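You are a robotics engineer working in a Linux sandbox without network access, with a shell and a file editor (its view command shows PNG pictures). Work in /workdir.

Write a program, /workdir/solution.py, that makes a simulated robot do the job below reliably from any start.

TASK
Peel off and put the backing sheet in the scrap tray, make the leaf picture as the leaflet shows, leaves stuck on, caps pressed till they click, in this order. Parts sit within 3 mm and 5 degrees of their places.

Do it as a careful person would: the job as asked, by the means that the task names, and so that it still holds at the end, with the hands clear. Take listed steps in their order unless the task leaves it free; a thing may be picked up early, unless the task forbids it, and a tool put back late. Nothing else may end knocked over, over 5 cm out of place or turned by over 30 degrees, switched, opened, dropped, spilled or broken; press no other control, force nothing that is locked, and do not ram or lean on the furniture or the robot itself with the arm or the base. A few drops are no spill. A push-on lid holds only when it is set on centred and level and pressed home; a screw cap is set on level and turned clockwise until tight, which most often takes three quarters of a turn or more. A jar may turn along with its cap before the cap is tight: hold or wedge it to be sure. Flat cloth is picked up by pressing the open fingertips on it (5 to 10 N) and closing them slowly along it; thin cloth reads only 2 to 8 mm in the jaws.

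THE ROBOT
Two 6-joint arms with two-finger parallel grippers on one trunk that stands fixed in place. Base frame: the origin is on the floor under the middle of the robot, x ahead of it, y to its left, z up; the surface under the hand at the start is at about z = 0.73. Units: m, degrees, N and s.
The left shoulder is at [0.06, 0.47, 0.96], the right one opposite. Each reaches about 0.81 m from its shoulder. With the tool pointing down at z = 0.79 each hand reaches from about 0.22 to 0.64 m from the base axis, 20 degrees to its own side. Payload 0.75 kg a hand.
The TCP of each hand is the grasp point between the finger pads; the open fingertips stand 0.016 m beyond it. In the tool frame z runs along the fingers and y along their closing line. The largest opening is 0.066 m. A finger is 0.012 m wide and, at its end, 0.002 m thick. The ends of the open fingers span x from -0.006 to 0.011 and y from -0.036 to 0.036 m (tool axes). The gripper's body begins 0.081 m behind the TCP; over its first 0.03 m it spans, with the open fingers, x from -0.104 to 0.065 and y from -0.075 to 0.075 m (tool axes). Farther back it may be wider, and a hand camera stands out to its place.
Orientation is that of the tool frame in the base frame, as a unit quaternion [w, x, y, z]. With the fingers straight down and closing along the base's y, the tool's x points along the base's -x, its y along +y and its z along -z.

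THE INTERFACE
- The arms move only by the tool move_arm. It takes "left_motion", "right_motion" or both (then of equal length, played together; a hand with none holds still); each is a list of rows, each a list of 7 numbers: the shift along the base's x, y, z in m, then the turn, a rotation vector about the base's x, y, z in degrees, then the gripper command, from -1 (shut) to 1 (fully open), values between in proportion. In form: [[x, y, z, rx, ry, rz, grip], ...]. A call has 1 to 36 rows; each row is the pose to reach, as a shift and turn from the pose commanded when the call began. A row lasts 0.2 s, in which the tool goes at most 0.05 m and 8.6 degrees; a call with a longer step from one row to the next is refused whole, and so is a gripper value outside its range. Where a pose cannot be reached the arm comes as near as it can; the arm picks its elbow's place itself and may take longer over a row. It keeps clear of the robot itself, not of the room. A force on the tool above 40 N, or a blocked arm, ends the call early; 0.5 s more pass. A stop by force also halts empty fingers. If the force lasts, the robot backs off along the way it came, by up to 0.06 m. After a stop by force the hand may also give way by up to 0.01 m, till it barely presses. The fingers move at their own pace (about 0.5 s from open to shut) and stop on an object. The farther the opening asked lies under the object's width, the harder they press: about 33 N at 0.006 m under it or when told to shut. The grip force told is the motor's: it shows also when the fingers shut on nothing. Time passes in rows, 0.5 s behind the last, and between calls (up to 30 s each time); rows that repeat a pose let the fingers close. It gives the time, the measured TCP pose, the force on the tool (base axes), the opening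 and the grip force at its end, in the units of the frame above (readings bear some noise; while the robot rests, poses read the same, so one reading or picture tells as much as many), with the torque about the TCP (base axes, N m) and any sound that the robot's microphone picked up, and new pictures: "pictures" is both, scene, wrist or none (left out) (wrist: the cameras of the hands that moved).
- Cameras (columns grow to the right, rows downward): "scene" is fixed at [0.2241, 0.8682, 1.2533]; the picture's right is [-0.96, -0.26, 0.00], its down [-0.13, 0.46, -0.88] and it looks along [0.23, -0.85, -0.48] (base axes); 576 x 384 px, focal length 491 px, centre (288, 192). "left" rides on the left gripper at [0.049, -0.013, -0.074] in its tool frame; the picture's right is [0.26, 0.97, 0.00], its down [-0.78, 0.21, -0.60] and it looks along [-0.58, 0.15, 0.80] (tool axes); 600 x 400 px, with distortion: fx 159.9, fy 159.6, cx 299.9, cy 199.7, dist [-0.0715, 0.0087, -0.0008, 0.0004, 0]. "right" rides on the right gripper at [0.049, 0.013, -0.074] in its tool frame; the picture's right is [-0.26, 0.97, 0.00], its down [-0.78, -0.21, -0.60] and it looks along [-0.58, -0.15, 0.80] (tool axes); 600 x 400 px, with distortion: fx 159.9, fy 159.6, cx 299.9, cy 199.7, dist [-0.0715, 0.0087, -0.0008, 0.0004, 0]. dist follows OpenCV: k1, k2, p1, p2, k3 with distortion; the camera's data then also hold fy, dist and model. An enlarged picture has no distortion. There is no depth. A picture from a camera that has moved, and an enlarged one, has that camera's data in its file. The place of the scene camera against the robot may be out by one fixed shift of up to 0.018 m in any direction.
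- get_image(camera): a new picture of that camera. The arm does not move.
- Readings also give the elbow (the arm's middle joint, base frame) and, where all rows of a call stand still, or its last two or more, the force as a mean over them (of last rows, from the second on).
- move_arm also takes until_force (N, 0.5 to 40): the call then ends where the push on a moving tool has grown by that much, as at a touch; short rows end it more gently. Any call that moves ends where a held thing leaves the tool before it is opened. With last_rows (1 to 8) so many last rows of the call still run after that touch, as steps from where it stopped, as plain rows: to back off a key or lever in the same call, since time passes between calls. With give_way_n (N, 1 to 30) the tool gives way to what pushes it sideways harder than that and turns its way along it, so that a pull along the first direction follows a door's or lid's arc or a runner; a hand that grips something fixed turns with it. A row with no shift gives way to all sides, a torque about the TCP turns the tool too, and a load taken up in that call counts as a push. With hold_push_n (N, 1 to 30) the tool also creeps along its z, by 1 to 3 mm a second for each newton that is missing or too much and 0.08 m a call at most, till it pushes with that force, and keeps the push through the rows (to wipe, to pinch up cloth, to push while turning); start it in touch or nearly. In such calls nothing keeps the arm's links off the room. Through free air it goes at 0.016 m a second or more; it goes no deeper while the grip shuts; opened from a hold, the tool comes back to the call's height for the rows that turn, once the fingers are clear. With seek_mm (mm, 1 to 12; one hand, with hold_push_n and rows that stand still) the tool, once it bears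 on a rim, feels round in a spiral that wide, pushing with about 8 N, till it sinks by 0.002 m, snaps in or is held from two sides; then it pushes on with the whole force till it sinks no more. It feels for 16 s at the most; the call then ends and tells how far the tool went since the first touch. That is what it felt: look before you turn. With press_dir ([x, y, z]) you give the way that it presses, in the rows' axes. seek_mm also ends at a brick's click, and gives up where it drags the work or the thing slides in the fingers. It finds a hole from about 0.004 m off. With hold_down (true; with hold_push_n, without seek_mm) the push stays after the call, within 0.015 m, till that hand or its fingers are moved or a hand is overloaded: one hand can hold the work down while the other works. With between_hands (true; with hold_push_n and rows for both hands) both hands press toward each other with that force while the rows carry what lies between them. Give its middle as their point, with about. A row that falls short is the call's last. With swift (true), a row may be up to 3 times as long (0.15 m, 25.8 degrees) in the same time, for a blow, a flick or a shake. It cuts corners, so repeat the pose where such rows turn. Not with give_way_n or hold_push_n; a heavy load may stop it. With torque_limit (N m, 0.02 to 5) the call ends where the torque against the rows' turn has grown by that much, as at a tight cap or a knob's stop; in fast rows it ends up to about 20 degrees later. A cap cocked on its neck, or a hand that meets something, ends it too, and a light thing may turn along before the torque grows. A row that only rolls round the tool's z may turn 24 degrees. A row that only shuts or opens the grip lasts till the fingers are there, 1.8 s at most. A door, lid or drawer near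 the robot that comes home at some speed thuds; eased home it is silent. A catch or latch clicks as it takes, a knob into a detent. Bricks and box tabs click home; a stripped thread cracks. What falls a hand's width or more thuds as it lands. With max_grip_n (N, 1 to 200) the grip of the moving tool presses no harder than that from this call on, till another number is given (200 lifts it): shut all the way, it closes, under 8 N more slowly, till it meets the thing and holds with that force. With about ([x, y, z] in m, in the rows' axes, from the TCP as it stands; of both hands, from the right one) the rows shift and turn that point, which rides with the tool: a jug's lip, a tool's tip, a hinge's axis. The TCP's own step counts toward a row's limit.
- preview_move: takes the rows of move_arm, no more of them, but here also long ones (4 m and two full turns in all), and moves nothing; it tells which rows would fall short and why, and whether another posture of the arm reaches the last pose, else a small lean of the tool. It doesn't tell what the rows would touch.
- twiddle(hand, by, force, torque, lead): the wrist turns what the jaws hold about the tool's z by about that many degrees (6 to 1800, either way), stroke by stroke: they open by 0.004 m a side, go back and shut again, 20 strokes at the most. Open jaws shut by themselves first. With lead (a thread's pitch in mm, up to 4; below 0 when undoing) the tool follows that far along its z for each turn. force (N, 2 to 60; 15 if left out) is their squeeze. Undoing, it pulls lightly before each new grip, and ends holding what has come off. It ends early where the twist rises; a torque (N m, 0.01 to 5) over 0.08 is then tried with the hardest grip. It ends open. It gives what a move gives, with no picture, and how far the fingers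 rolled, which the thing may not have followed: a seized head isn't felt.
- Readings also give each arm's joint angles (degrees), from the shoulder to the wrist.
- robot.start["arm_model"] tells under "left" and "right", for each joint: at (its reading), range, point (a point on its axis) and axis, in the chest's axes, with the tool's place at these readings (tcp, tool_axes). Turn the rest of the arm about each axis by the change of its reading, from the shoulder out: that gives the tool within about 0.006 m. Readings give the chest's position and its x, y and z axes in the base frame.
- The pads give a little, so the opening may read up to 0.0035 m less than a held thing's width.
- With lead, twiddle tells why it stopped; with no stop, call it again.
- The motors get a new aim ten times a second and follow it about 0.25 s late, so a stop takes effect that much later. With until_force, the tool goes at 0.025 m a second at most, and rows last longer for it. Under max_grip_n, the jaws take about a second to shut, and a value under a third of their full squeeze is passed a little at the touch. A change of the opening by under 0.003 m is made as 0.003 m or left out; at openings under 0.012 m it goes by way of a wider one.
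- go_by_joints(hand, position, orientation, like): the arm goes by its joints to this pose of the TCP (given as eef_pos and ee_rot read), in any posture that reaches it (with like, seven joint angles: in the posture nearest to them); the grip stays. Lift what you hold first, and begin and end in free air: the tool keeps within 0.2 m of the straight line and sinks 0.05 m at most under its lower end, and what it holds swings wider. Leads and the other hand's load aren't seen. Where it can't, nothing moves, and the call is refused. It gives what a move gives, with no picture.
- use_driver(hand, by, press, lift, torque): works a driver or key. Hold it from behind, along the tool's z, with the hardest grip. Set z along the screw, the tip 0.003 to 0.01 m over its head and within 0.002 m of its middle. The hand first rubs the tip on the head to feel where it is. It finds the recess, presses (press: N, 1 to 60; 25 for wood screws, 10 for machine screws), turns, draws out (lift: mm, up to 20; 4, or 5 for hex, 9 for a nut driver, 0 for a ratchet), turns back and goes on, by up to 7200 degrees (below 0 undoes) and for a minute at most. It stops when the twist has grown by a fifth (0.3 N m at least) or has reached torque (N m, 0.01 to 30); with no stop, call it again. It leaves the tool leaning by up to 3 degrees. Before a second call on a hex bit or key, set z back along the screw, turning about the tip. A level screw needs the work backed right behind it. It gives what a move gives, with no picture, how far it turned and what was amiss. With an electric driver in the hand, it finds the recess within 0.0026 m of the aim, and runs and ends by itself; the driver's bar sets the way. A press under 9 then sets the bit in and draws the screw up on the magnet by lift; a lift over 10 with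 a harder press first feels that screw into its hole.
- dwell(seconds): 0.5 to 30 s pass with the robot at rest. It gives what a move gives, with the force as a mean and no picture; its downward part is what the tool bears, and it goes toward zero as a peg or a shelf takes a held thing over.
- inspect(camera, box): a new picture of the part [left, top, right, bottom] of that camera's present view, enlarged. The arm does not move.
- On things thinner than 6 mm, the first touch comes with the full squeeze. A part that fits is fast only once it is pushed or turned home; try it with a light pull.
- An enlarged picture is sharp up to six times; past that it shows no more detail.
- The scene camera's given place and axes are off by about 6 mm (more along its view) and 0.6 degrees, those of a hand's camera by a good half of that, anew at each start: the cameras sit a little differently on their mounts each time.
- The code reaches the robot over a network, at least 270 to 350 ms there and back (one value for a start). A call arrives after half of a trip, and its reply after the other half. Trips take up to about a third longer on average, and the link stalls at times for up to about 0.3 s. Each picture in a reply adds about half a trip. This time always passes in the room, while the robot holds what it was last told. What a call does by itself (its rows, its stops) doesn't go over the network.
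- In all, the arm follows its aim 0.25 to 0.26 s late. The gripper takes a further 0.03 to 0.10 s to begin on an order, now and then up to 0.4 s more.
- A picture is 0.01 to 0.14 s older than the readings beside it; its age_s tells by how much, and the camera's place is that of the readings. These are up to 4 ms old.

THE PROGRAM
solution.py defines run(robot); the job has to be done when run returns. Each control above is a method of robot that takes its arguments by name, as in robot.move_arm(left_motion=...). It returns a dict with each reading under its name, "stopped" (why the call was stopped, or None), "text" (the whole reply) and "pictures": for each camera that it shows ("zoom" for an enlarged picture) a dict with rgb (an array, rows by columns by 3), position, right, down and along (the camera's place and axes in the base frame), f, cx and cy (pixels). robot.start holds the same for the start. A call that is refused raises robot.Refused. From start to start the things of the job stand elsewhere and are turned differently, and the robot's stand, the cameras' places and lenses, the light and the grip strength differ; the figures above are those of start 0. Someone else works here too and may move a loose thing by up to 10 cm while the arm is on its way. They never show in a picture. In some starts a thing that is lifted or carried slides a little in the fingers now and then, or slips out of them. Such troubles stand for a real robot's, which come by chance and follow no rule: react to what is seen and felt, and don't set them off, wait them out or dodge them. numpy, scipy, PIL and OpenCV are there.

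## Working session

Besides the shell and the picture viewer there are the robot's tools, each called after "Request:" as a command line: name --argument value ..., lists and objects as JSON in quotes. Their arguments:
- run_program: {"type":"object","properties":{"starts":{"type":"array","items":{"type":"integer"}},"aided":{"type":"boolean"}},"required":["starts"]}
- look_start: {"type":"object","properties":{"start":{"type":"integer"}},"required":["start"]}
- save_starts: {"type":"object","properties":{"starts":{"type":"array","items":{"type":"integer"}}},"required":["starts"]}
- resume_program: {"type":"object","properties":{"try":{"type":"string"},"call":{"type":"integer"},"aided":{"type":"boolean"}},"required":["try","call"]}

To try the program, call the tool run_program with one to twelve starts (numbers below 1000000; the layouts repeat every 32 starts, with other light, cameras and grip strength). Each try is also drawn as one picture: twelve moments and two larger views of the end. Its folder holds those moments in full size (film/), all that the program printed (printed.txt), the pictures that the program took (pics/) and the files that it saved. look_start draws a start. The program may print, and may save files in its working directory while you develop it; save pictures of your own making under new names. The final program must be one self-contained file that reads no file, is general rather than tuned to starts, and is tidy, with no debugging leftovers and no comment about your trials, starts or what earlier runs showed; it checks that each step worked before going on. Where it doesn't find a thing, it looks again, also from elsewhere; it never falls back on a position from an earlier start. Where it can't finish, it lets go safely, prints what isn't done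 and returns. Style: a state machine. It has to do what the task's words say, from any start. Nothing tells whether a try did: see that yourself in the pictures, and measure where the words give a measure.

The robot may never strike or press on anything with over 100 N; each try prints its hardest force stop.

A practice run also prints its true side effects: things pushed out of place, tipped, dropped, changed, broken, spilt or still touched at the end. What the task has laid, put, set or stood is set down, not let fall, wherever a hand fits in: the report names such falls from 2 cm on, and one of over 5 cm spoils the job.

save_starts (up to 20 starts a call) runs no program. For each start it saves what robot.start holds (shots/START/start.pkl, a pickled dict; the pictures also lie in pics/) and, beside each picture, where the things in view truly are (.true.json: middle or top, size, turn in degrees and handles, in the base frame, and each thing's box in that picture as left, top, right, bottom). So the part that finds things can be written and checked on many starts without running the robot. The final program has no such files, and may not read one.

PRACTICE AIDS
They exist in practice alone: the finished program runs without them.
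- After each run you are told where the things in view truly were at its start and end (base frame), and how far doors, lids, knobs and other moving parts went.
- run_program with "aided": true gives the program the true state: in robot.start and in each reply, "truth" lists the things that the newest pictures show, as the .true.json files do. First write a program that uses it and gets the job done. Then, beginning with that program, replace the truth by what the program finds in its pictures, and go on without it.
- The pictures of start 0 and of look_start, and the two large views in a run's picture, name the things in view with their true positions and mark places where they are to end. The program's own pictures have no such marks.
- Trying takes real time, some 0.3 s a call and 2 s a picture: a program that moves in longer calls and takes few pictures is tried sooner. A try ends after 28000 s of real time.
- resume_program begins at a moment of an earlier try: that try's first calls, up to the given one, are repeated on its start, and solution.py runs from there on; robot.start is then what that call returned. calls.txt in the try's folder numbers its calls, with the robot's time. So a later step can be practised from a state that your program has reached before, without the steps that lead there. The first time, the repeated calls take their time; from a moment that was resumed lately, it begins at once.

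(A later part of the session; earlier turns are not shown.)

```bash
cd /workdir; cat src/e_hand.py src/f_scene.py
```

```text
# ---------------------------------------------------------------- the hands

OFFSET_SIGMA = np.array([2.5, 1.2, 1.8, 3.0, 2.0, 2.5]) * DEG
PLAY_SIGMA = np.array([0.08, 0.2, 0.2, 0.25, 0.3, 0.4]) * DEG
SHIFT_SIGMA = np.array([0.015, 0.015, 0.004])
SCATTER = np.array([0.055, 0.13, 0.25, 0.1, 0.18, 0.12]) * DEG
STIFFNESS = np.array([2.5, 4.5, 4.8, 1.2, 2.6, 1.0]) / DEG
FINGER_BOX = [210, 100, 390, 220]
TRUNK_X = 0.148
HAND_CORNERS = np.array([(0.094, 0.025, -0.092), (0.094, -0.025, -0.092), (0.028, 0.102, -0.07),
                         (0.028, -0.102, -0.07), (0.053, 0, -0.185)])


class Link:
    """The robot, its newest readings, and how many clicks it has heard."""

    def __init__(self, robot):
        self.robot = robot
        self.readings = dict(robot.start)
        self.clicks = 0

    def call(self, control, **arguments):
        try:
            reply = getattr(self.robot, control)(**arguments)
        except self.robot.Refused as refusal:
            raise Setback(f"the robot refused {control}: {refusal}")
        self.readings.update(reply)
        self.clicks += any(line.startswith("heard") and ("snap" in line or "click" in line)
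                           for line in reply["text"].splitlines())
        return reply


def friction(joints):
    """How far each joint trails its aim while it slides."""
    reach = np.sin(joints[1] + 0.2) + np.sin(joints[1] + joints[2])
    return np.array([0.12, 0.2 + 0.43 * reach, 0.5, 0.17, 0.25, 0.12]) * DEG - 0.8 * SCATTER


def between(start, end, shares, point):
    """Tool poses that take a point of the tool straight from start to end, never turning to face the robot."""
    a, b = heading_of(start), heading_of(end)
    first, last = turn(-UP * a) @ start.R, turn(-UP * b) @ end.R
    axes = turn(times(a + shares * (b - a), UP)) @ turn(times(shares, turn_of(last @ first.T))) @ first
    return Pose(start(point) + times(shares, end(point) - start(point)), axes) @ Pose(-point)


class Hand:
    """One arm with its gripper and camera.

    The joints' readings are off by a fixed part and by play; both are estimated from pictures, so that
    pose is where the tool truly is. The joints are soft: each is aimed ahead by its friction and by its sag,
    which is learnt from the readings. hold is the pose of the held part in the tool frame."""

    def __init__(self, link, side):
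        self.link, self.side, self.sign = link, side, np.sign(SHOULDER[side][1])
        self.mount, self.wide, self.calibrated, self.located = None, None, False, False
        self.error = np.zeros(15)
        self.covariance = np.diag(np.r_[OFFSET_SIGMA, PLAY_SIGMA, SHIFT_SIGMA] ** 2)
        self.joints = self.aim = joints_of(side, self._read_pose())
        self.sag = np.zeros(6)
        self.opening = OPENING
        self.held, self.hold = None, None

    def reading(self, name):
        return self.link.readings[f"{self.side}_{name}"]

    def _read_pose(self):
        return Pose(self.reading("eef_pos"), Rotation.from_quat(np.roll(self.reading("ee_rot"), -1)).as_matrix())

    @property
    def gap(self):
        return self.reading("finger_gap")

    @property
    def pose(self):
        return chain_of(self.side, self.joints + self.error[:6] + self.error[6:12])[0].shifted(self.error[12:])

    def joints_for(self, tool):
        return joints_of(self.side, tool.shifted(-self.error[12:])) - self.error[:6] - self.error[6:12]

    def strain(self, tools):
        """0 where the arm takes a pose with ease, 1 at the limit of a joint or close to the trunk."""
        joints = self.joints_for(tools)
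        _, shoulder, elbow, roll, pitch, twist = np.moveaxis(joints, -1, 0) / DEG
        room = chain_of(self.side, joints)[0][..., None](HAND_CORNERS)[..., 0].min(-1) - TRUNK_X
        beyond = length(tools((0, 0, -HAND_LENGTH)) - SHOULDER[self.side]) - 0.59
        return np.max([abs(twist) / 1500, (shoulder - 52) / 16, (55 - elbow) / 27, (elbow - 140) / 25, (abs(roll) - 40) / 40,
                       (25 - pitch) / 13, (pitch - 100) / 20, (abs(twist) - 135) / 30, (0.04 - room) / 0.03,
                       (abs(heading_of(tools)) / DEG - 85) / 45], 0) + 30 * np.maximum(beyond, 0)

    def _moved_to(self, joints):
        """Takes new joint readings; the further a joint went, the less is known of its play."""
        travel = np.abs(joints - self.joints)
        kept = np.exp(-travel / (3 * DEG))
        fade = np.r_[np.ones(6), kept, np.ones(3)]
        noise = np.r_[travel * 0.002 * DEG, PLAY_SIGMA ** 2 * (1 - kept ** 2), np.zeros(3)]
        self.error = self.error * fade
        self.covariance = self.covariance * np.outer(fade, fade) + np.diag(noise)
        self.joints = joints

    def _play(self, aims, **options):
        """Runs rows that take the joints' aim through these values."""
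        start, tools = chain_of(self.side, self.aim)[0], chain_of(self.side, aims)[0]
        twists = np.array([np.zeros(6)] + [tools[row] - start for row in range(len(aims))])
        rows = []
        for last, twist in zip(twists, twists[1:]):
            count = int(max(length((twist - last)[:3]) / 0.045, length((twist - last)[3:]) / (8 * DEG))) + 1
            rows += [[*t[:3], *t[3:] / DEG, 2 * self.opening / OPENING - 1]
                     for t in np.linspace(last, twist, count + 1)[1:]]
        reply = self.link.call("move_arm", **{f"{self.side}_motion": np.array(rows).tolist()}, **options)
        self._moved_to(joints_of(self.side, self._read_pose()))
        self.aim = self.joints if reply["stopped"] else aims[-1]
        if reply["stopped"]:
            raise Setback(f"the {self.side} arm was stopped: {reply['stopped']}")
        return reply

    def _drive(self, path, trust, loads=0.0, **options):
        """Takes the joints along the path, aiming ahead of each moving one by its friction and its load."""
        here, lead, aims = self.joints, np.zeros(6), []
        for joints in path:
            going = np.abs(joints - here) > 0.01 * DEG
            lead = np.where(going, np.sign(joints - here) * friction(joints), lead)
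            here = np.where(going, joints, here)
            aims.append(here + self.sag + lead)
        reply = self._play(np.array(aims) + loads / STIFFNESS, **options)
        if "out of reach" in reply["text"]:
            self.aim = self.joints + self.sag
        else:
            self.sag = self.sag + trust * (here - self.joints)
        return reply

    def move(self, *goals, step=0.02, trust=0.9):
        """Takes the fingertips along straight lines through the goals, easing into each."""
        path, start = [], self.pose
        for goal in goals:
            swing = abs(heading_of(goal) - heading_of(start)) + length(goal.R[2] - start.R[2])
            count = int(max(length(goal.p - start.p) / step, swing / (6 * DEG))) + 1
            shares = np.r_[np.arange(1, count), count - np.array([0.4, 0.12, 0])] / count
            path += list(self.joints_for(between(start, goal, shares, FINGER_TIP)))
            start = goal
        for rows in np.array_split(path, len(path) // (9 if self.held else 22) + 1):
            self._drive(rows, trust)

    def miss(self, goal, point):
        """The shift of a point of the tool, and the turn, that are left to go."""
        return np.r_[goal(point) - self.pose(point), (goal - self.pose)[3:]]

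    def nudge(self, goal, point, weights, trust=0.35):
        """One small step toward the goal, made with as few joints as will do: each brings its scatter."""
        pose, jacobian = chain_of(self.side, self.joints)
        effect = np.vstack([jacobian[:3] + np.cross(jacobian[3:].T, pose.R @ point).T, jacobian[3:]]) / weights[:, None]
        wanted, best = self.miss(goal, point) / weights, (np.inf, None)
        for used in np.ndindex((2,) * 6):
            columns = effect * used
            step = np.linalg.solve(columns.T @ columns + 1000 * np.eye(6), columns.T @ wanted)
            left = length(wanted - effect @ step)
            cost = left ** 2 + 100 * max(left - 0.7, 0) + np.sum((columns * SCATTER) ** 2)
            if cost < best[0]:
                best = (cost, step)
        return self._drive([self.joints + best[1]], trust)

    def settle(self, goal, point=FINGER_TIP, across=0.0007, height=0.001, angle=1.0 * DEG):
        """Steps a point of the tool to the goal, within tolerances that widen if it takes long.

        It ends early if the tool bears on something."""
        weights, sag = np.array([across, across, height, angle, angle, angle]), self.sag
        for count in range(12):
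            miss = self.miss(goal, point)
            if length(miss / weights) < max(1, 0.4 + 0.12 * count):
                return
            if count > 2 and (miss[2] < -0.0045 or (miss[2] < 0 and self.reading("contact_force")[2] > 21)):
                break
            self.nudge(goal, point, weights)
        self.sag = sag
        if length(self.miss(goal, point) / weights) > 3:
            raise Setback(f"the {self.side} hand doesn't get where it should")

    def press(self, goal, point, force):
        """Goes toward the goal and then builds up a downward push at a point of the tool."""
        path = self.joints_for(between(self.pose, goal, np.minimum(np.arange(1, 9) / 3, 1), point))
        pose, jacobian = chain_of(self.side, path[-1])
        load = jacobian.T @ np.r_[-UP, np.cross(pose.R @ point, -UP)]
        return self._drive(path, 0, times(force * np.clip((np.arange(8) - 2) / 4, 0, 1), load))

    def relax(self):
        return self._drive([self.joints] * 2, 0)

    def open_to(self, gap):
        if gap != self.opening:
            self.opening = gap
            self.relax()

    def _placed(self, view):
        view.pose = self.pose @ self.mount @ Pose(R=self.wide.told.R.T @ view.told.R)
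        for solid in finger_solids(self.gap):
            view.hide(self.pose(solid))
        return view

    def _enlarged(self, box):
        return View(self.link.call("inspect", camera=self.side, box=[int(v) for v in box])["pictures"]["zoom"])

    def picture(self):
        self.wide = View(self._drive([self.joints], 0, pictures="wrist")["pictures"][self.side])
        self.mount = self.mount or self._read_pose().inverse() @ self.wide.told
        return self._placed(self.wide)

    def zoom(self, points):
        """An enlarged picture that shows the points; it follows a plain picture from the same place."""
        pixels = np.clip(self.wide.project(points), 0, self.wide.size)
        low, high = pixels.min(0), pixels.max(0)
        half = np.clip(np.max((high - low) / self.wide.size) * 0.5, 1 / 12, 0.35) * self.wide.size
        middle = np.clip((low + high) / 2, half, self.wide.size - half)
        return self._placed(self._enlarged(np.r_[middle - half, middle + half]))

    def calibrate(self):
        """Finds how the camera sits on the hand, from where it sees the fingertips."""
        self.picture()
        view = self._enlarged(FINGER_BOX)
        fingers = Body(Pose(), outline=finger_edges(self.gap))

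        def fit_from(place):
            camera = Body(Pose(place, self.mount.R), spread_of(0.004, 0.007))
            view.pose = camera.pose @ Pose(R=self.wide.told.R.T @ view.told.R)
            fit_edges([view], [fingers], camera)
            return fingers.support, camera.pose

        fits = [fit_from(self.mount.p + shift) for shift in product((-0.008, 0, 0.008), repeat=3)]
        mount = fit_from(max(fits, key=lambda fit: fit[0])[1].p)[1]
        if fingers.match > 0.72:
            self.mount, self.calibrated = mount, True
        return self.calibrated

    def doubt(self, share):
        """Forgets a share of what is known about the arm's errors."""
        self.covariance = self.covariance + np.diag((share * np.r_[OFFSET_SIGMA, PLAY_SIGMA, SHIFT_SIGMA]) ** 2)

    def fit(self, views, bodies, screens=(), tries=16):
        """Fits the bodies and this hand's own pose to its views."""
        jacobian = chain_of(self.side, self.joints)[1]
        root = np.linalg.cholesky(self.covariance)
        carrier = Body(self.pose, np.hstack([jacobian, jacobian, np.eye(6, 3)]) @ root)
        step, covariance = fit_edges(views, bodies, carrier, screens, tries)
        self.error = self.error + root @ step
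        self.covariance = root @ covariance @ root.T + np.diag(np.r_[np.zeros(6), (PLAY_SIGMA / 4) ** 2, np.zeros(3)])
# ---------------------------------------------------------------- what lies where

def snapshot(things):
    return [(thing, dict(vars(thing))) for thing in things]


def restore(states):
    for thing, state in states:
        vars(thing).update(state)


def best_of(things, trials):
    """Runs each trial from the same state of the things, and keeps the state after the one that scores highest."""
    start, results = snapshot(things), []
    for trial in trials:
        restore(start)
        results.append((trial(), snapshot(things)))
    score, states = max(results, key=lambda result: result[0], default=(0, start))
    restore(states)
    return score


def match_of(parts, unseen=0.0):
    """The share of their edges in sight that the last fit found; a few edges count for little."""
    in_sight = sum(part.in_sight for part in parts)
    return (sum(part.support for part in parts) + unseen * max(60 - in_sight, 0)) / max(in_sight, 60)


class Scene:
    """The parts of the job. Those in known lie at a known place, and are followed in every picture."""

    def __init__(self):
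        self.mat, self.board, self.stands = Mat(), Board(), Stands()
        self.panel, self.sheet, self.tray, self.frame = Panel(), Sheet(), Tray(), Frame()
        self.leaves = [Leaf(*row) for row in DESIGN]
        self.pins, self.caps = [Pin(corner) for corner in CORNERS], [Cap() for _ in CORNERS]
        self.known, self.failed_reaches = [], []

    def note(self, part, pose, spread, base=None):
        part.put(pose, spread, base)
        if part not in self.known:
            self.known.append(part)

    def forget(self, part):
        if part in self.known:
            self.known.remove(part)

    def doubt(self, part):
        """Has a loose part looked for anew; one on the panel is found with the panel."""
        if part.base is None:
            self.forget(part)

    def loose(self, parts):
        return [part for part in parts if part.base is None]

    @property
    def on_panel(self):
        """The panel and all that rides on it."""
        return [part for part in self.known if self.panel in (part, part.base)]

    def obstacles(self, but=None):
        """All that stands up from the table, other than this part and what rides on it."""
        return [part for part in (self.board, self.stands, *self.known) if but is None or but not in (part, part.base)]

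    def floor(self, points, margin=0.0, but=None):
        """The height of the highest thing within the margin of each point."""
        heights = [np.where(part.distance(points) < margin, part.top, TABLE_Z) for part in self.obstacles(but)]
        if self.tray in self.known:
            heights.append(np.where(self.tray.contains(points), self.tray.top - self.tray.depth, TABLE_Z))
        return np.max(heights, 0)

    def crowding(self, tools, part):
        """0 where the open fingers have room round the part, 1 where they would touch something else.

        It is in between where a reach with much the same tilt has failed."""
        points = tools[..., None](gripper_points(part.gap))
        room = np.min([np.where(points[..., 2] < other.top + 0.0005, other.distance(points), 1).min(-1)
                       for other in self.obstacles(part)], 0)
        failures = sum((length(tools.p - tool.p) < 0.03) & (np.abs(tilt_of(tools) - tilt_of(tool)) < 15 * DEG)
                       for tool in self.failed_reaches)
        return np.maximum(np.clip(1 - room / 0.005, 0, 2), 0.85 * (1 - 0.6 ** failures))

    def on_table(self, points):
        """Whether the points lie on the job's own table, in front of the leaflet."""
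        local = self.mat.pose.inverse()(points)
        return (local[..., 0] > -0.264) & (local[..., 0] < 0.16) & (np.abs(local[..., 1]) < 0.42)

    def look(self, hand, *focus):
        """Updates the hand, what it holds and all that it sees; each focus holds points to be enlarged."""
        views = [hand.picture()] + [hand.zoom(points) for points in focus]
        held = [hand.held] if hand.held else []
        if hand.held and hand.held is not self.sheet:
            self._follow_held(hand, views)
        elif hand.held:
            hand.held.pose = hand.pose @ hand.hold
        best_of([hand, *views, *self.known], self._trials(hand, views, held))
        return views

    def _trials(self, hand, views, screens):
        """A fit from what is known; if the mat or the panel then match badly, also one that doubts it."""
        yield lambda: self._follow(hand, views, screens, 0)
        if not hand.located or (self.mat.in_sight > 40 and self.mat.match < 0.4):
            yield lambda: 0.85 * self._follow(hand, views, screens, 0.4) * (self.mat.match > 0.5)
        elif match_of(self.on_panel, unseen=1) < 0.4:
            yield lambda: 0.85 * self._follow(hand, views, screens, 0.2) * (match_of(self.on_panel) > 0.45)

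    def _follow(self, hand, views, screens, doubt):
        """Fits the hand and the known parts. Parts that don't show where they should have no say, and stay."""
        hand.doubt(doubt)
        before, sight = [(part, part.local, part.spread) for part in self.known], snapshot([hand, *views])
        self.panel.loosen(doubt * lying(0.01, 3 * DEG))
        for part in self.loose(self.known[1:]):
            part.loosen(lying(0.0003, 0.2 * DEG * (part not in self.caps)))
        priors, tries = snapshot(self.known), 60 if doubt else 12
        hand.fit(views, self.known, screens, tries)
        strays = [part for part in self.known
                  if max(other.match for other in self.known if part in (other, other.base)) < 0.25]
        for part, local, spread in before:
            if part in strays:
                part.local, part.spread = local, spread
        if sum(part.in_sight for part in strays) > 40:
            restore(sight + [(part, state) for part, state in priors if part not in strays])
            hand.fit(views, [part for part in self.known if part not in strays], screens + strays, tries)
        return sum(part.support for part in self.known)

    def _follow_held(self, hand, views):
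        part, axes = hand.held, np.kron(np.eye(2), hand.pose.R)

        def fit(factor):
            part.put(hand.pose @ part.gripped(hand.hold), axes @ part.slack * factor)
            fit_edges(views[1:] or views, [part])
            return part.match - 0.02 * factor

        best_of([part], [lambda: fit(1), lambda: fit(6)])
        if part.match > part.least_match:
            hand.hold = hand.pose.inverse() @ part.pose
        part.pose = hand.pose @ hand.hold

    def find_mat(self, hand):
        """Looks for the mat with the panel on it, and ties the frame of the scene to it."""
        view, mat, panel = hand.picture(), self.mat, self.panel

        def fit(guess):
            mat.put(guess.levelled(MAT_Z), lying(0.03, 4 * DEG))
            panel.put(guess.levelled(MAT_Z + panel.thick), lying(0.002, 1 * DEG), mat)
            hand.fit([view], [mat, panel], tries=40)
            return (mat.match + panel.match) / 2 * (min(mat.in_sight, panel.in_sight) > 45)

        guesses = search(view, [mat, panel], np.array([0.53, 0, MAT_Z + 0.003]), 0.25)
        if best_of([hand, view, mat, panel], [lambda: 0.45] + [partial(fit, guess) for guess in guesses]) <= 0.45:
            return False
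        self.note(mat, mat.pose, spread_of())
        for part in (self.board, self.stands):
            part.put(mat.pose @ part.place, spread_of())
        self.note(panel, panel.pose, lying(0.003, 1.5 * DEG))
        for pin in self.pins:
            self.note(pin, panel.pose @ pin.place, lying(0.0002, 0), panel)
        self.note(self.sheet, panel.pose, spread_of(), panel)
        return True

    def find_panel(self, view):
        """Checks that the panel, with all that rides on it, matches the view; if not, looks for it nearby."""
        panel, before, riders = self.panel, self.panel.pose, self.on_panel
        if match_of(riders, unseen=0.7) > 0.3:
            return True

        def fit(guess):
            panel.put(guess.levelled(before.p[2]), lying(0.005, 3 * DEG))
            panel.pose = panel.nearest_to(before)
            fit_edges([view], riders)
            return match_of(riders)

        top = self.frame if self.frame.base else panel
        guesses = search(view, [top], top.pose.p, 0.13)
        return best_of(riders, [lambda: 0.45] + [partial(fit, guess) for guess in guesses]) > 0.45

    def find(self, hand, part, view, centre, half, hints=()):
        """Looks for the part in the view, within half of the centre, and notes how it lies."""
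        self.forget(part)
        eye = view.pose.p
        for guess in [*part.guesses(view, centre, half), *hints]:
            if not self.on_table(guess.p) or self._taken(part, eye, guess.p):
                continue
            large = part.half * view.focal[0] / length(guess.p - eye) > 35 or part.half > 0.05
            close = view if large else hand.zoom(guess.p + CORNERS * (part.half + 0.008))
            seeds = [guess] + [hint for hint in hints if 0.002 < length(hint.p - guess.p) < 0.012]
            trials = [partial(self._fit_stance, part, close, Pose(point, axes), height, spread, oddness)
                      for seed in seeds for axes, height, spread, oddness in part.stances(seed)
                      for point in self._rests(eye, seed.p, height)]
            if best_of([part], [lambda: part.least_match] + trials) > part.least_match:
                self.note(part, part.pose, part.spread)
                return True
        return False

    def _taken(self, part, eye, point):
        """Whether another small part is known to lie on the line of sight to the point."""
        return any(length(crossing(point[None], eye, other.pose.p[2]) - other.pose.p[:2]) < max(other.half, 0.012)
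                   for other in self.known if other.half < 0.05 and other.half * 4 > part.half)

    def _rests(self, eye, point, height):
        """The points on a line of sight that lie at this height over something, or nearly over it."""
        levels = np.unique(np.round(self.floor(point + lattice(*[np.arange(-0.03, 0.031, 0.003)] * 2)), 3))
        points = eye + times((levels + height - eye[2]) / (point[2] - eye[2]), point - eye)
        return points[np.abs(self.floor(points[:, None] + CORNERS * 0.004) - levels[:, None]).min(1) < 0.001]

    def _fit_stance(self, part, view, pose, height, spread, oddness):
        """The part may seem a little nearer or farther than it is; if it lies flat, it ends at its true height.

        It scores less where it would reach into something higher, overhang an edge, or lean on nothing."""
        sight = unit(pose.p - view.pose.p)
        part.put(pose, np.c_[spread, np.r_[0.003 * sight, 0, 0, 0]])
        fit_edges([view], [part], screens=self.known, tries=6)
        score = part.support / max(part.in_sight, 36) + part.evidence(view) - oddness
        if not spread[2].any():
            part.put(part.pose.shifted(sight * (pose.p[2] - part.pose.p[2]) / sight[2]), spread * 0.3)
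        rise = self.floor(part.pose.p + CORNERS * 0.004) - (pose.p[2] - height)
        unborne = sum(self.floor(prop, 0.004) < pose.p[2] - height + 0.003 for prop in part.props())
        return score - np.mean(0.4 * (rise > 0.002) + 0.1 * (rise < -0.002)) - 0.25 * unborne
```

```bash
cd /workdir; cat src/g_plan.py src/h_worker.py
```

```text
# ---------------------------------------------------------------- choosing hands and holds

DETOUR = 0.25
IMPOSSIBLE = 10.0
HEADINGS = np.arange(-120, 121, 10) * DEG

# A hand takes a part from start to goal; tool is its pose in the frame of the part.
Way = namedtuple("Way", "hand tool start goal cost")
Slide = namedtuple("Slide", "legs panel cost")


def price(effort):
    return effort + 5 * np.maximum(effort - 0.85, 0) + IMPOSSIBLE * (effort > 1.4)


class Planner:
    """Weighs the ways to move a part. An effort of 1 is about the most that an arm can do."""

    def __init__(self, scene, hands):
        self.scene, self.hands = scene, hands

    def efforts(self, part, poses, crowded=True):
        """The effort of each hand and hold (the last two axes) with the part at these poses."""
        tools = poses[..., None] @ part.holds
        crowding = self.scene.crowding(tools, part) if crowded else 0
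        return np.stack([np.hypot(hand.strain(tools), crowding) for hand in self.hands], -2)

    def easiest(self, part, poses, crowded=True):
        return self.efforts(part, part.alike(poses), crowded).min(-3)

    @staticmethod
    def cost(part, first, second):
        return part.hold_costs + price(np.maximum(first, second)) + 0.2 * np.minimum(first, second)

    def laying(self, part, panels):
        """The least cost of bringing the part from where it lies to its place, for each pose of the panel."""
        at_places = self.easiest(part, panels @ part.place, False)
        return self.cost(part, self.easiest(part, part.pose), at_places).min((-2, -1))

    def way(self, part, goal, dragged=False):
        """The best way to the goal or, unless the part is dragged, to a pose that looks like it."""
        starts, goals = part.alike(part.pose), part.alike(goal)
        swings = np.abs(wrap(starts.yaw[:, None] - goals.yaw))
        swings = np.where(np.eye(len(swings), dtype=bool) | (not dragged), swings * part.half, 2 * IMPOSSIBLE)
        costs = self.cost(part, self.efforts(part, starts)[:, None], self.efforts(part, goals, not dragged))
        costs += swings[..., None, None]
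        start, end, hand, hold = best = lowest(costs)
        return Way(self.hands[hand], part.holds[hold], starts[start], goals[end], costs[best])

    def free_spots(self, part):
        """Points on the board with room for the part and the fingers."""
        scene, room = self.scene, part.half + 0.018
        points = scene.mat.pose(lattice(np.arange(-0.21, 0.08, 0.024), np.arange(-0.33, 0.331, 0.033),
                                        BOARD_Z - MAT_Z)).reshape(-1, 3)
        return points[(scene.floor(points, room, part) < BOARD_Z + 0.0005) & (scene.board.distance(points) < -room + 0.002)]

    def relay(self, part, goal):
        """The best pose at which to put the part down and take it anew on its way, and the cost of both legs."""
        yaws = np.arange(0, part.symmetry - 1e-6, 20 * DEG)
        stops = Pose.flat(self.free_spots(part)[:, None] + UP * part.thick, yaws).listed()
        if not len(stops.p):
            return None, 2 * IMPOSSIBLE
        at_stops = self.easiest(part, stops, False)
        legs = [self.cost(part, self.easiest(part, end), at_stops).min((-2, -1)) for end in (part.pose, goal)]
        costs = 0.4 * legs[0] + legs[1] + 0.1 * length(stops.p - part.pose.p)
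        return stops[costs.argmin()], costs.min() + DETOUR

    def righting(self, cap):
        """The way that turns a fallen cap most nearly upright, to a spot where the hand can lean either way."""
        axis, grip = cap.pose.R[:, 2], Pose(UP * 0.003 - FINGER_TIP)
        headings = np.r_[HEADINGS, wrap(bearing(axis) + np.array([0, np.pi]))]
        skews = np.abs(along(headings + np.pi / 2) @ axis)
        picks = Pose(cap.pose.p, tool_axes(headings[:, None], TILTS)) @ grip
        spots = self.free_spots(cap)[:, None, None] + UP * 0.009
        puts = Pose(spots, tool_axes(HEADINGS[::2, None], TILTS)) @ grip
        leans = np.abs(wrap(np.arctan2(along(headings) @ axis, axis[2])[:, None, None] + TILTS[:, None] - TILTS))
        turns = 0.4 * leans + np.where(leans < 100 * DEG, np.clip(leans / DEG - 20, 0, 16) / 16, 1 + leans / 4)
        options = []
        for hand in self.hands:
            at_puts = np.hypot(hand.strain(puts), self.scene.crowding(puts, cap)).max(-1)
            put = lowest(at_puts + 0.5 * length(spots[:, 0] - cap.pose.p))
            at_picks = np.hypot(hand.strain(picks), self.scene.crowding(picks, cap))
            effort = price(np.maximum(at_picks, at_puts[put])) + price(3 * skews)[:, None]
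            heading, first, last = best = lowest(effort[..., None] + turns)
            tool = cap.pose.inverse() @ picks[heading, first]
            goal = puts[put][last] @ cap.gripped(tool.inverse())
            goal = goal.raised(cap.half * np.sin(goal.lean) + cap.thick * abs(np.cos(goal.lean)) - 0.009)
            options.append((effort[heading, first] + turns[best], Way(hand, tool, cap.pose, goal, effort[heading, first])))
        return min(options, key=lambda option: option[0])[1]

    def drag(self, handle, starts, goal):
        """The least cost of sliding the panel, held by the handle, from each of the starts to the goal."""
        first, second = (self.efforts(handle, handle.alike(panel @ handle.local), False) for panel in (starts, goal))
        return self.cost(handle, first, second).min((-3, -2, -1))

    def slides(self):
        """Where the panel can be slid; the first choice is to leave it."""
        scene = self.scene
        slides = [Slide([], scene.panel.pose, 0.0)]
        for legs in self._by_frame() if scene.frame.base else self._by_pins():
            stops = [scene.panel.pose] + [goal for _, goal in legs]
            if legs and all(map(self.clear_for_panel, stops, stops[1:])):
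                costs = [DETOUR + 0.2 * self.drag(handle, start, goal) + 0.5 * length(goal.p - start.p)
                         for start, (handle, goal) in zip(stops, legs)]
                slides.append(Slide(legs, stops[-1], sum(costs)))
        return slides, Pose([slide.panel.p for slide in slides], [slide.panel.R for slide in slides])

    def _by_frame(self):
        scene = self.scene
        for shift in lattice(np.arange(-0.06, 0.001, 0.02), np.arange(-0.16, 0.161, 0.04), scene.panel.thick).reshape(-1, 3):
            goal = scene.mat.pose @ Pose(shift)
            yield [(scene.frame, goal)] * int(length(goal.p - scene.panel.pose.p) > 0.015)

    def _by_pins(self):
        """A pin takes the panel along its own diagonal without turning it. Pushes come before pulls."""
        scene = self.scene
        here = CORNERS[:2] @ scene.mat.pose.inverse()(scene.panel.pose.p) / 2
        for there in product((0, 0.02, 0.03, 0.04, 0.05), repeat=2):
            legs, pose = [], scene.panel.pose
            for amount, index in sorted(zip(there - here, (0, 1))):
                if abs(amount) > 0.009:
                    pose = pose @ Pose(CORNERS[index] * amount)
                    legs.append((scene.pins[index], pose))
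            yield legs

    def clear_for_panel(self, start, goal):
        panel = self.scene.panel
        rim = square_edges(panel.half, 0).points
        swept = np.linspace(start(rim), goal(rim), 16)[4:]
        return self.scene.floor(swept, 0.005, panel).max() < MAT_Z + 0.001

    def best_slide(self, steps):
        """The slide that pays best. Each of the steps ahead gives its costs for an array of the panel's poses."""
        slides, panels = self.slides()
        legs = (np.abs((panels.p[:, None] - panels.p) @ self.scene.mat.pose.R @ CORNERS[:2].T) > 0.018).sum(-1)
        ahead = np.zeros(len(slides))
        for costs_with in reversed(steps):
            ahead = costs_with(panels) ** 2 + (ahead + 1.3 * DETOUR * legs).min(1)
        return slides[np.argmin(ahead + [slide.cost for slide in slides])]

    def next_cap(self, caps, pins):
        """Shares the caps out among the pins. Returns the next cap, its pin, and the slide that comes first."""
        slides, panels = self.slides()
        at_caps = np.array([self.easiest(cap, cap.pose) for cap in caps])
        at_pins = np.array([self.easiest(caps[0], panels @ pin.local @ pin.seat, False) for pin in pins])
        direct = self.cost(Cap, at_caps[:, None, None], at_pins).min((-2, -1))
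        relayed = self.cost(Cap, 0.1, at_pins).min((-2, -1)) + DETOUR + 0.1
        pairs = np.minimum(direct, relayed) + [slide.cost for slide in slides]
        each = np.arange(len(caps))
        order = min(permutations(range(len(pins)), len(caps)), key=lambda order: pairs[each, order].min(1).sum())
        costs = pairs[each, order]
        if (costs.argmin(1) == 0).any():
            slide, cap = 0, np.where(costs.argmin(1) == 0, costs[:, 0], np.inf).argmin()
        else:
            slide = np.minimum(costs, costs.min(1, keepdims=True) + DETOUR).sum(0).argmin()
            cap = (costs[:, slide] - costs.min(1)).argmin()
        return caps[cap], pins[order[cap]], slides[slide]
# ---------------------------------------------------------------- looking, taking and putting

CLEAR_Z = 0.805
HOVER = 0.035
REGION_HALF = 0.115
NEAR_REGIONS = [(-0.17, y) for y in (-0.1, -0.31, 0.1, 0.31)]
FAR_REGIONS = [(0.05, y) for y in (0.31, 0.1, -0.1, -0.31)]
PROBES = [0 * UP] * 2 + [0.0018 * along(angle * DEG) for angle in (180, 60, 300, 0, 240, 120)]


class Worker:
    """The two hands at work, one at a time; the other waits at the side."""

    def __init__(self, robot):
        self.link, self.scene = Link(robot), Scene()
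        self.hands = self.left, self.right = [Hand(self.link, side) for side in SHOULDER]
        self.planner = Planner(self.scene, self.hands)
        self.hand, self.origin, self.handled = self.left, None, None

    def travel(self, goal):
        """Goes up, across and down."""
        ways = [pose.raised(CLEAR_Z - pose(FINGER_TIP)[2]) for pose in (self.hand.pose, goal)
                if pose(FINGER_TIP)[2] < CLEAR_Z - 0.004]
        self.hand.move(*ways, goal, step=0.035)

    def park(self):
        self.travel(Pose((0.3, 0.44 * self.hand.sign, 0.98), tool_axes(0)))
        self.hand.open_to(OPENING)

    def use(self, hand):
        if hand is not self.hand:
            self.park()
            self.hand = hand
        if not hand.calibrated:
            self._calibrate()
        if not hand.located:
            self._locate()
        return hand

    def _calibrate(self):
        """Tries the fingertips against one background after another."""
        hand = self.hand
        for heading, tilt in ((30, 25), (0, 0), (55, 40), (-20, 45), (10, -15)):
            self.travel(tips_at((0.38, 0.42 * hand.sign, 1.0), hand.sign * heading * DEG, tilt * DEG))
            if hand.calibrate():
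                return
        raise Setback(f"the {hand.side} camera doesn't make out the fingertips")

    def _locate(self):
        """Finds the mat, or once that is known, the hand's own place against it."""
        hand, scene = self.hand, self.scene
        for x, y, heading in ((0.4, 0.07, -12), (0.35, 0.16, -25), (0.45, -0.03, -5), (0.42, 0.2, -10)):
            if scene.known:
                x, y = scene.mat.pose((x - 0.53, y * hand.sign, 0))[:2] * [1, hand.sign]
            self.travel(tips_at((x, y * hand.sign, 1.0), heading * hand.sign * DEG, 12 * DEG))
            if scene.known or scene.find_mat(hand):
                scene.look(hand, scene.mat.surroundings(0.02))
                if scene.mat.match > 0.5 and scene.mat.in_sight > 100:
                    hand.located = True
                    return
        raise Setback(f"the {hand.side} camera doesn't find the mat")

    def view(self, point, distance, slant, *focus):
        """Looks at a point from this far, and from about this far off the vertical, where things don't glare."""
        headings = HEADINGS[7:-7, None]
        tools = Pose(point, tool_axes(headings, TILTS)) @ Pose(np.array([0.085, 0, -1]) * distance - [0.049, 0, -0.074])
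        costs = [2 * hand.strain(tools) + np.abs(TILTS + 5 * DEG - slant) + 0.1 * np.abs(headings)
                 + 0.6 * length(point - SHOULDER[hand.side]) + 0.08 * (hand is not self.hand) for hand in self.hands]
        hand, heading, tilt = lowest(costs)
        self.use(self.hands[hand])
        self.travel(tools[heading, tilt])
        self.hand.open_to(OPENING)
        return self.scene.look(self.hand, *focus)

    def sweep(self, parts, centres, distance=0.27, slant=22 * DEG):
        """Looks round each centre in turn, till all the parts are found."""
        scene = self.scene
        for centre in centres:
            missing = [part for part in parts if part not in scene.known]
            if not missing:
                return
            wide, close = self.view(centre, distance, slant, centre + CORNERS * REGION_HALF)
            for part in missing:
                view, half = (wide, 0.3) if part.half > 0.05 else (close, REGION_HALF)
                if not scene.find(self.hand, part, view, centre, half) and part in scene.caps:
                    break

    def regions(self, places):
        return [self.scene.mat.pose((x, y, 0)) for x, y in places]

    def require(self, part):
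        """Looks for a part that isn't known: where it was last, then everywhere, then from elsewhere."""
        last = [np.r_[part.pose.p[:2], MAT_Z]] if part.local else []
        for distance, slant in ((0.24, 22 * DEG), (0.3, 34 * DEG), (0.22, -8 * DEG)):
            self.sweep([part], last, distance, slant)
        for distance, slant in ((0.24, 26 * DEG), (0.22, 5 * DEG)):
            self.sweep([part], self.regions(NEAR_REGIONS + FAR_REGIONS), distance, slant)
        if part not in self.scene.known:
            raise Setback(f"the {part.name} is nowhere to be seen")

    def look_at_panel(self, *focus):
        """A look before something is put on the panel, or done to it."""
        before, views = self.scene.panel.pose, self.scene.look(self.hand, *focus)
        if not self.scene.find_panel(views[0]):
            raise Setback("the panel doesn't show where it was")
        if length(self.scene.panel.pose.p - before.p) > 0.015:
            raise Setback("the panel has been moved")
        return views

    def reach_for(self, part, way):
        """Brings the open fingers round the part."""
        if way.cost >= IMPOSSIBLE:
            self.scene.doubt(part)
            raise Setback(f"no hand can take the {part.name} where it should go")
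        hand, scene = self.use(way.hand), self.scene
        self.travel((way.start @ way.tool).raised(HOVER))
        self.handled = part
        scene.failed_reaches.append(way.start @ way.tool)
        hand.open_to(part.gap)
        if part.base:
            self.look_at_panel(part.surroundings(0.015))
        elif not scene.find(hand, part, scene.look(hand, part.surroundings(0.02))[1], way.start.p, 0.02, [way.start]):
            raise Setback(f"the {part.name} isn't where it was")
        change = part.nearest_to(way.start) - way.start
        if length(change[:3]) > 0.012 or length(change[3:]) > 20 * DEG:
            raise Setback(f"the {part.name} lies otherwise than it seemed")
        for height in (0.012, 0):
            tool = (part.nearest_to(way.start) @ way.tool).raised(height)
            hand.move(tool.raised(0.002))
            hand.settle(tool, across=0.0012, height=0.001 + height / 5, angle=1.5 * DEG)
            scene.look(hand, (hand.pose @ way.tool.inverse()).p + CORNERS * min(part.half + 0.008, 0.06))
            if part.in_sight > 20 and part.match < 0.2:
                scene.doubt(part)
                raise Setback(f"the {part.name} isn't under the fingers")
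        hand.settle(part.nearest_to(way.start) @ way.tool, across=0.0015, height=0.001, angle=2 * DEG)
        scene.failed_reaches.pop()
        return hand

    def pick(self, part, way):
        hand = self.reach_for(part, way)
        self.origin = part.nearest_to(way.start)
        hand.open_to(0)
        self.scene.forget(part)
        part.put(self.origin, spread_of())
        if hand.gap < 0.006 and part is not self.scene.sheet:
            raise Setback(f"the fingers missed the {part.name}")
        hand.held, hand.hold = part, part.gripped(hand.pose.inverse() @ self.origin)

    def over(self, target, height=0.0):
        """The tool pose that has the held part this far over the target."""
        return (target.pose @ self.hand.hold.inverse()).raised(height)

    def landing(self, target, height):
        """The same, but if the part has slid up between the fingertips, it is their height that counts."""
        tool = self.over(target)
        tips = tool(np.vstack([PAD[1:3] + side * LEFT * self.hand.gap / 2 for side in (1, -1)]))
        return tool.raised(height + max(np.max(self.scene.floor(tips) - tips[:, 2]), 0))

    def carry(self, target):
        """Lifts the held part just over all that is in the way, and takes it over the target."""
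        hand, part = self.hand, self.hand.held
        start, goal = (hand.pose @ hand.hold).p, target.pose.p
        level = self.scene.floor(np.linspace(start, goal, 40), 1.2 * part.half + 0.012).max() + part.thick + 0.013
        hand.move(hand.pose.raised(max(level - start[2], 0.004)))
        hand.move(self.over(target, level - goal[2]))

    def look_at_held(self, target):
        hand = self.hand
        hand.held.pose = hand.pose @ hand.hold
        focus = hand.held.close_ups(hand.pose(hand.mount.p))
        views = self.look_at_panel(*focus) if target.base else self.scene.look(hand, *focus)
        if hand.held.in_sight > 20 and hand.held.match < 0.2:
            raise Setback(f"the {hand.held.name} has shifted in the fingers")
        return views

    def set_down(self, target):
        """Lowers the held part onto the target and lets go."""
        hand = self.hand
        for height in (0.009, 0.003):
            self.look_at_held(target)
            if height > 0.005:
                hand.move(self.landing(target, height + 0.002))
            hand.settle(self.landing(target, height), hand.hold.p, across=0.0008, height=0.001 + height / 5)
        hand.settle(self.landing(target, 0.0004), hand.hold.p, across=0.0007, height=0.0009)
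        self.let_go()

    def let_go(self):
        hand, part = self.hand, self.hand.held
        hand.relax()
        part.put(hand.pose @ hand.hold, spread_of())
        hand.held = None
        hand.open_to(part.gap)
        hand.move(hand.pose.raised(0.025))

    def shift(self, part, way):
        """Puts the part down elsewhere on the board."""
        self.pick(part, way)
        target = Body(way.goal)
        self.carry(target)
        self.set_down(target)
        view = self.scene.look(self.hand, part.surroundings(0.03))[1]
        self.scene.find(self.hand, part, view, part.pose.p, 0.03, [part.pose])
        self.require(part)

    def fetch(self, part, base, place):
        """Takes the part and carries it over a place on the base, by way of a stop if that is easier."""
        way = self.planner.way(part, base.pose @ place)
        if way.cost > DETOUR + 0.2 and part.half < 0.05:
            stop, cost = self.planner.relay(part, base.pose @ place)
            if cost < way.cost:
                self.shift(part, self.planner.way(part, stop))
                way = self.planner.way(part, base.pose @ place)
        target = Body()
        target.put(way.goal, spread_of(), base)
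        self.pick(part, way)
        self.carry(target)
        return target

    def thread(self, target, depth):
        """Feels the held part down over pins that enter it by this depth. Returns the tool pose that seats it.

        If they block it, the height at which they do tells how far the pictures err along the line of sight."""
        hand, bias = self.hand, 0 * UP
        angle = min(0.0008 / hand.held.half, 1.5 * DEG)
        for probe in PROBES:
            aside = bias + turn(UP * heading_of(hand.pose)) @ probe
            for _ in range(3):
                hand.settle(self.over(target, depth + 0.004).shifted(aside), hand.hold.p, 0.0006, 0.0012, angle)
                before = self.over(target) - hand.pose
                self.look_at_held(target)
                if length((self.over(target) - hand.pose - before)[:2]) < 0.0004:
                    break
            seated = self.over(target).shifted(aside)
            height = self._sink(seated, angle)
            if height < 0.0033:
                return seated
            sight = target.pose.p - hand.wide.pose.p
            bias = sight / sight[2] * np.clip(bias[2] + height - depth, 0, 0.003)
            hand.relax()
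            hand.move(seated.raised(height + 0.004), trust=0.3)
        raise Setback(f"the {hand.held.name} doesn't go over the pin")

    def _sink(self, goal, angle):
        """Lowers the held part in small steps, as far as it goes with ease. Returns its height over the goal."""
        hand, lead = self.hand, 0.002
        weights = np.array([0.0005, 0.0005, 0.0007, angle, angle, angle])
        height = -hand.miss(goal, hand.hold.p)[2]
        while height > 0.0012 and lead < 0.006:
            hand.nudge(goal.raised(height - lead), hand.hold.p, weights, trust=0)
            height, before = -hand.miss(goal, hand.hold.p)[2], height
            lead = max(lead + 0.0011 - (before - height), 0.002)
        return height

    def slide(self, slide):
        for handle, goal in slide.legs:
            self.drag(handle, goal)

    def drag(self, handle, goal, exactly=False):
        """Slides the panel to the goal by a pin or by the frame."""
        panel, way = self.scene.panel, self.planner.way(handle, goal @ handle.local, dragged=True)
        hand = self.reach_for(handle, way)
        hand.open_to(0)
        if hand.gap < 0.002:
            raise Setback(f"the fingers missed the {handle.name}")
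        start, sag = handle.nearest_to(way.start), hand.sag
        hold = handle.gripped(hand.pose.inverse() @ start) @ start.inverse() @ panel.pose
        tool = (goal @ hold.inverse()).raised(0.0005)
        try:
            hand.move(tool, step=0.008, trust=0.7)
            if exactly:
                hand.settle(tool, hold.p, 0.001, 0.002, 0.7 * DEG)
        finally:
            panel.put((hand.pose @ hold).levelled(panel.top), lying(0.003, 3 * DEG))
            handle.loosen(handle.play)
            hand.sag = sag
        hand.relax()
        hand.open_to(handle.gap)
        hand.move(hand.pose.raised(2 * HOVER))
        self.look_at_panel()

    def back_off(self):
        """Leaves the hand empty and clear of everything; a part that it holds goes back where it was."""
        hand, part = self.hand, self.hand.held
        if part and (hand.gap > 0.004 or part is self.scene.sheet):
            try:
                self.carry(Body(self.origin))
                hand.move(self.landing(Body(self.origin), 0.003))
                hand.settle(self.landing(Body(self.origin), 0.002), hand.hold.p, 0.002, 0.0015, 3 * DEG)
            except Setback as setback:
                print(f"Setback: {setback}")
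        if part:
            part.put(hand.pose @ hand.hold, spread_of())
            hand.held = None
        if hand.opening == 0:
            hand.open_to(self.handled.gap)
        hand.move(hand.pose.raised(max(CLEAR_Z + 0.02 - hand.pose(FINGER_TIP)[2], 0.002)))
        self.scene.panel.loosen(lying(0.002, 1 * DEG))
```

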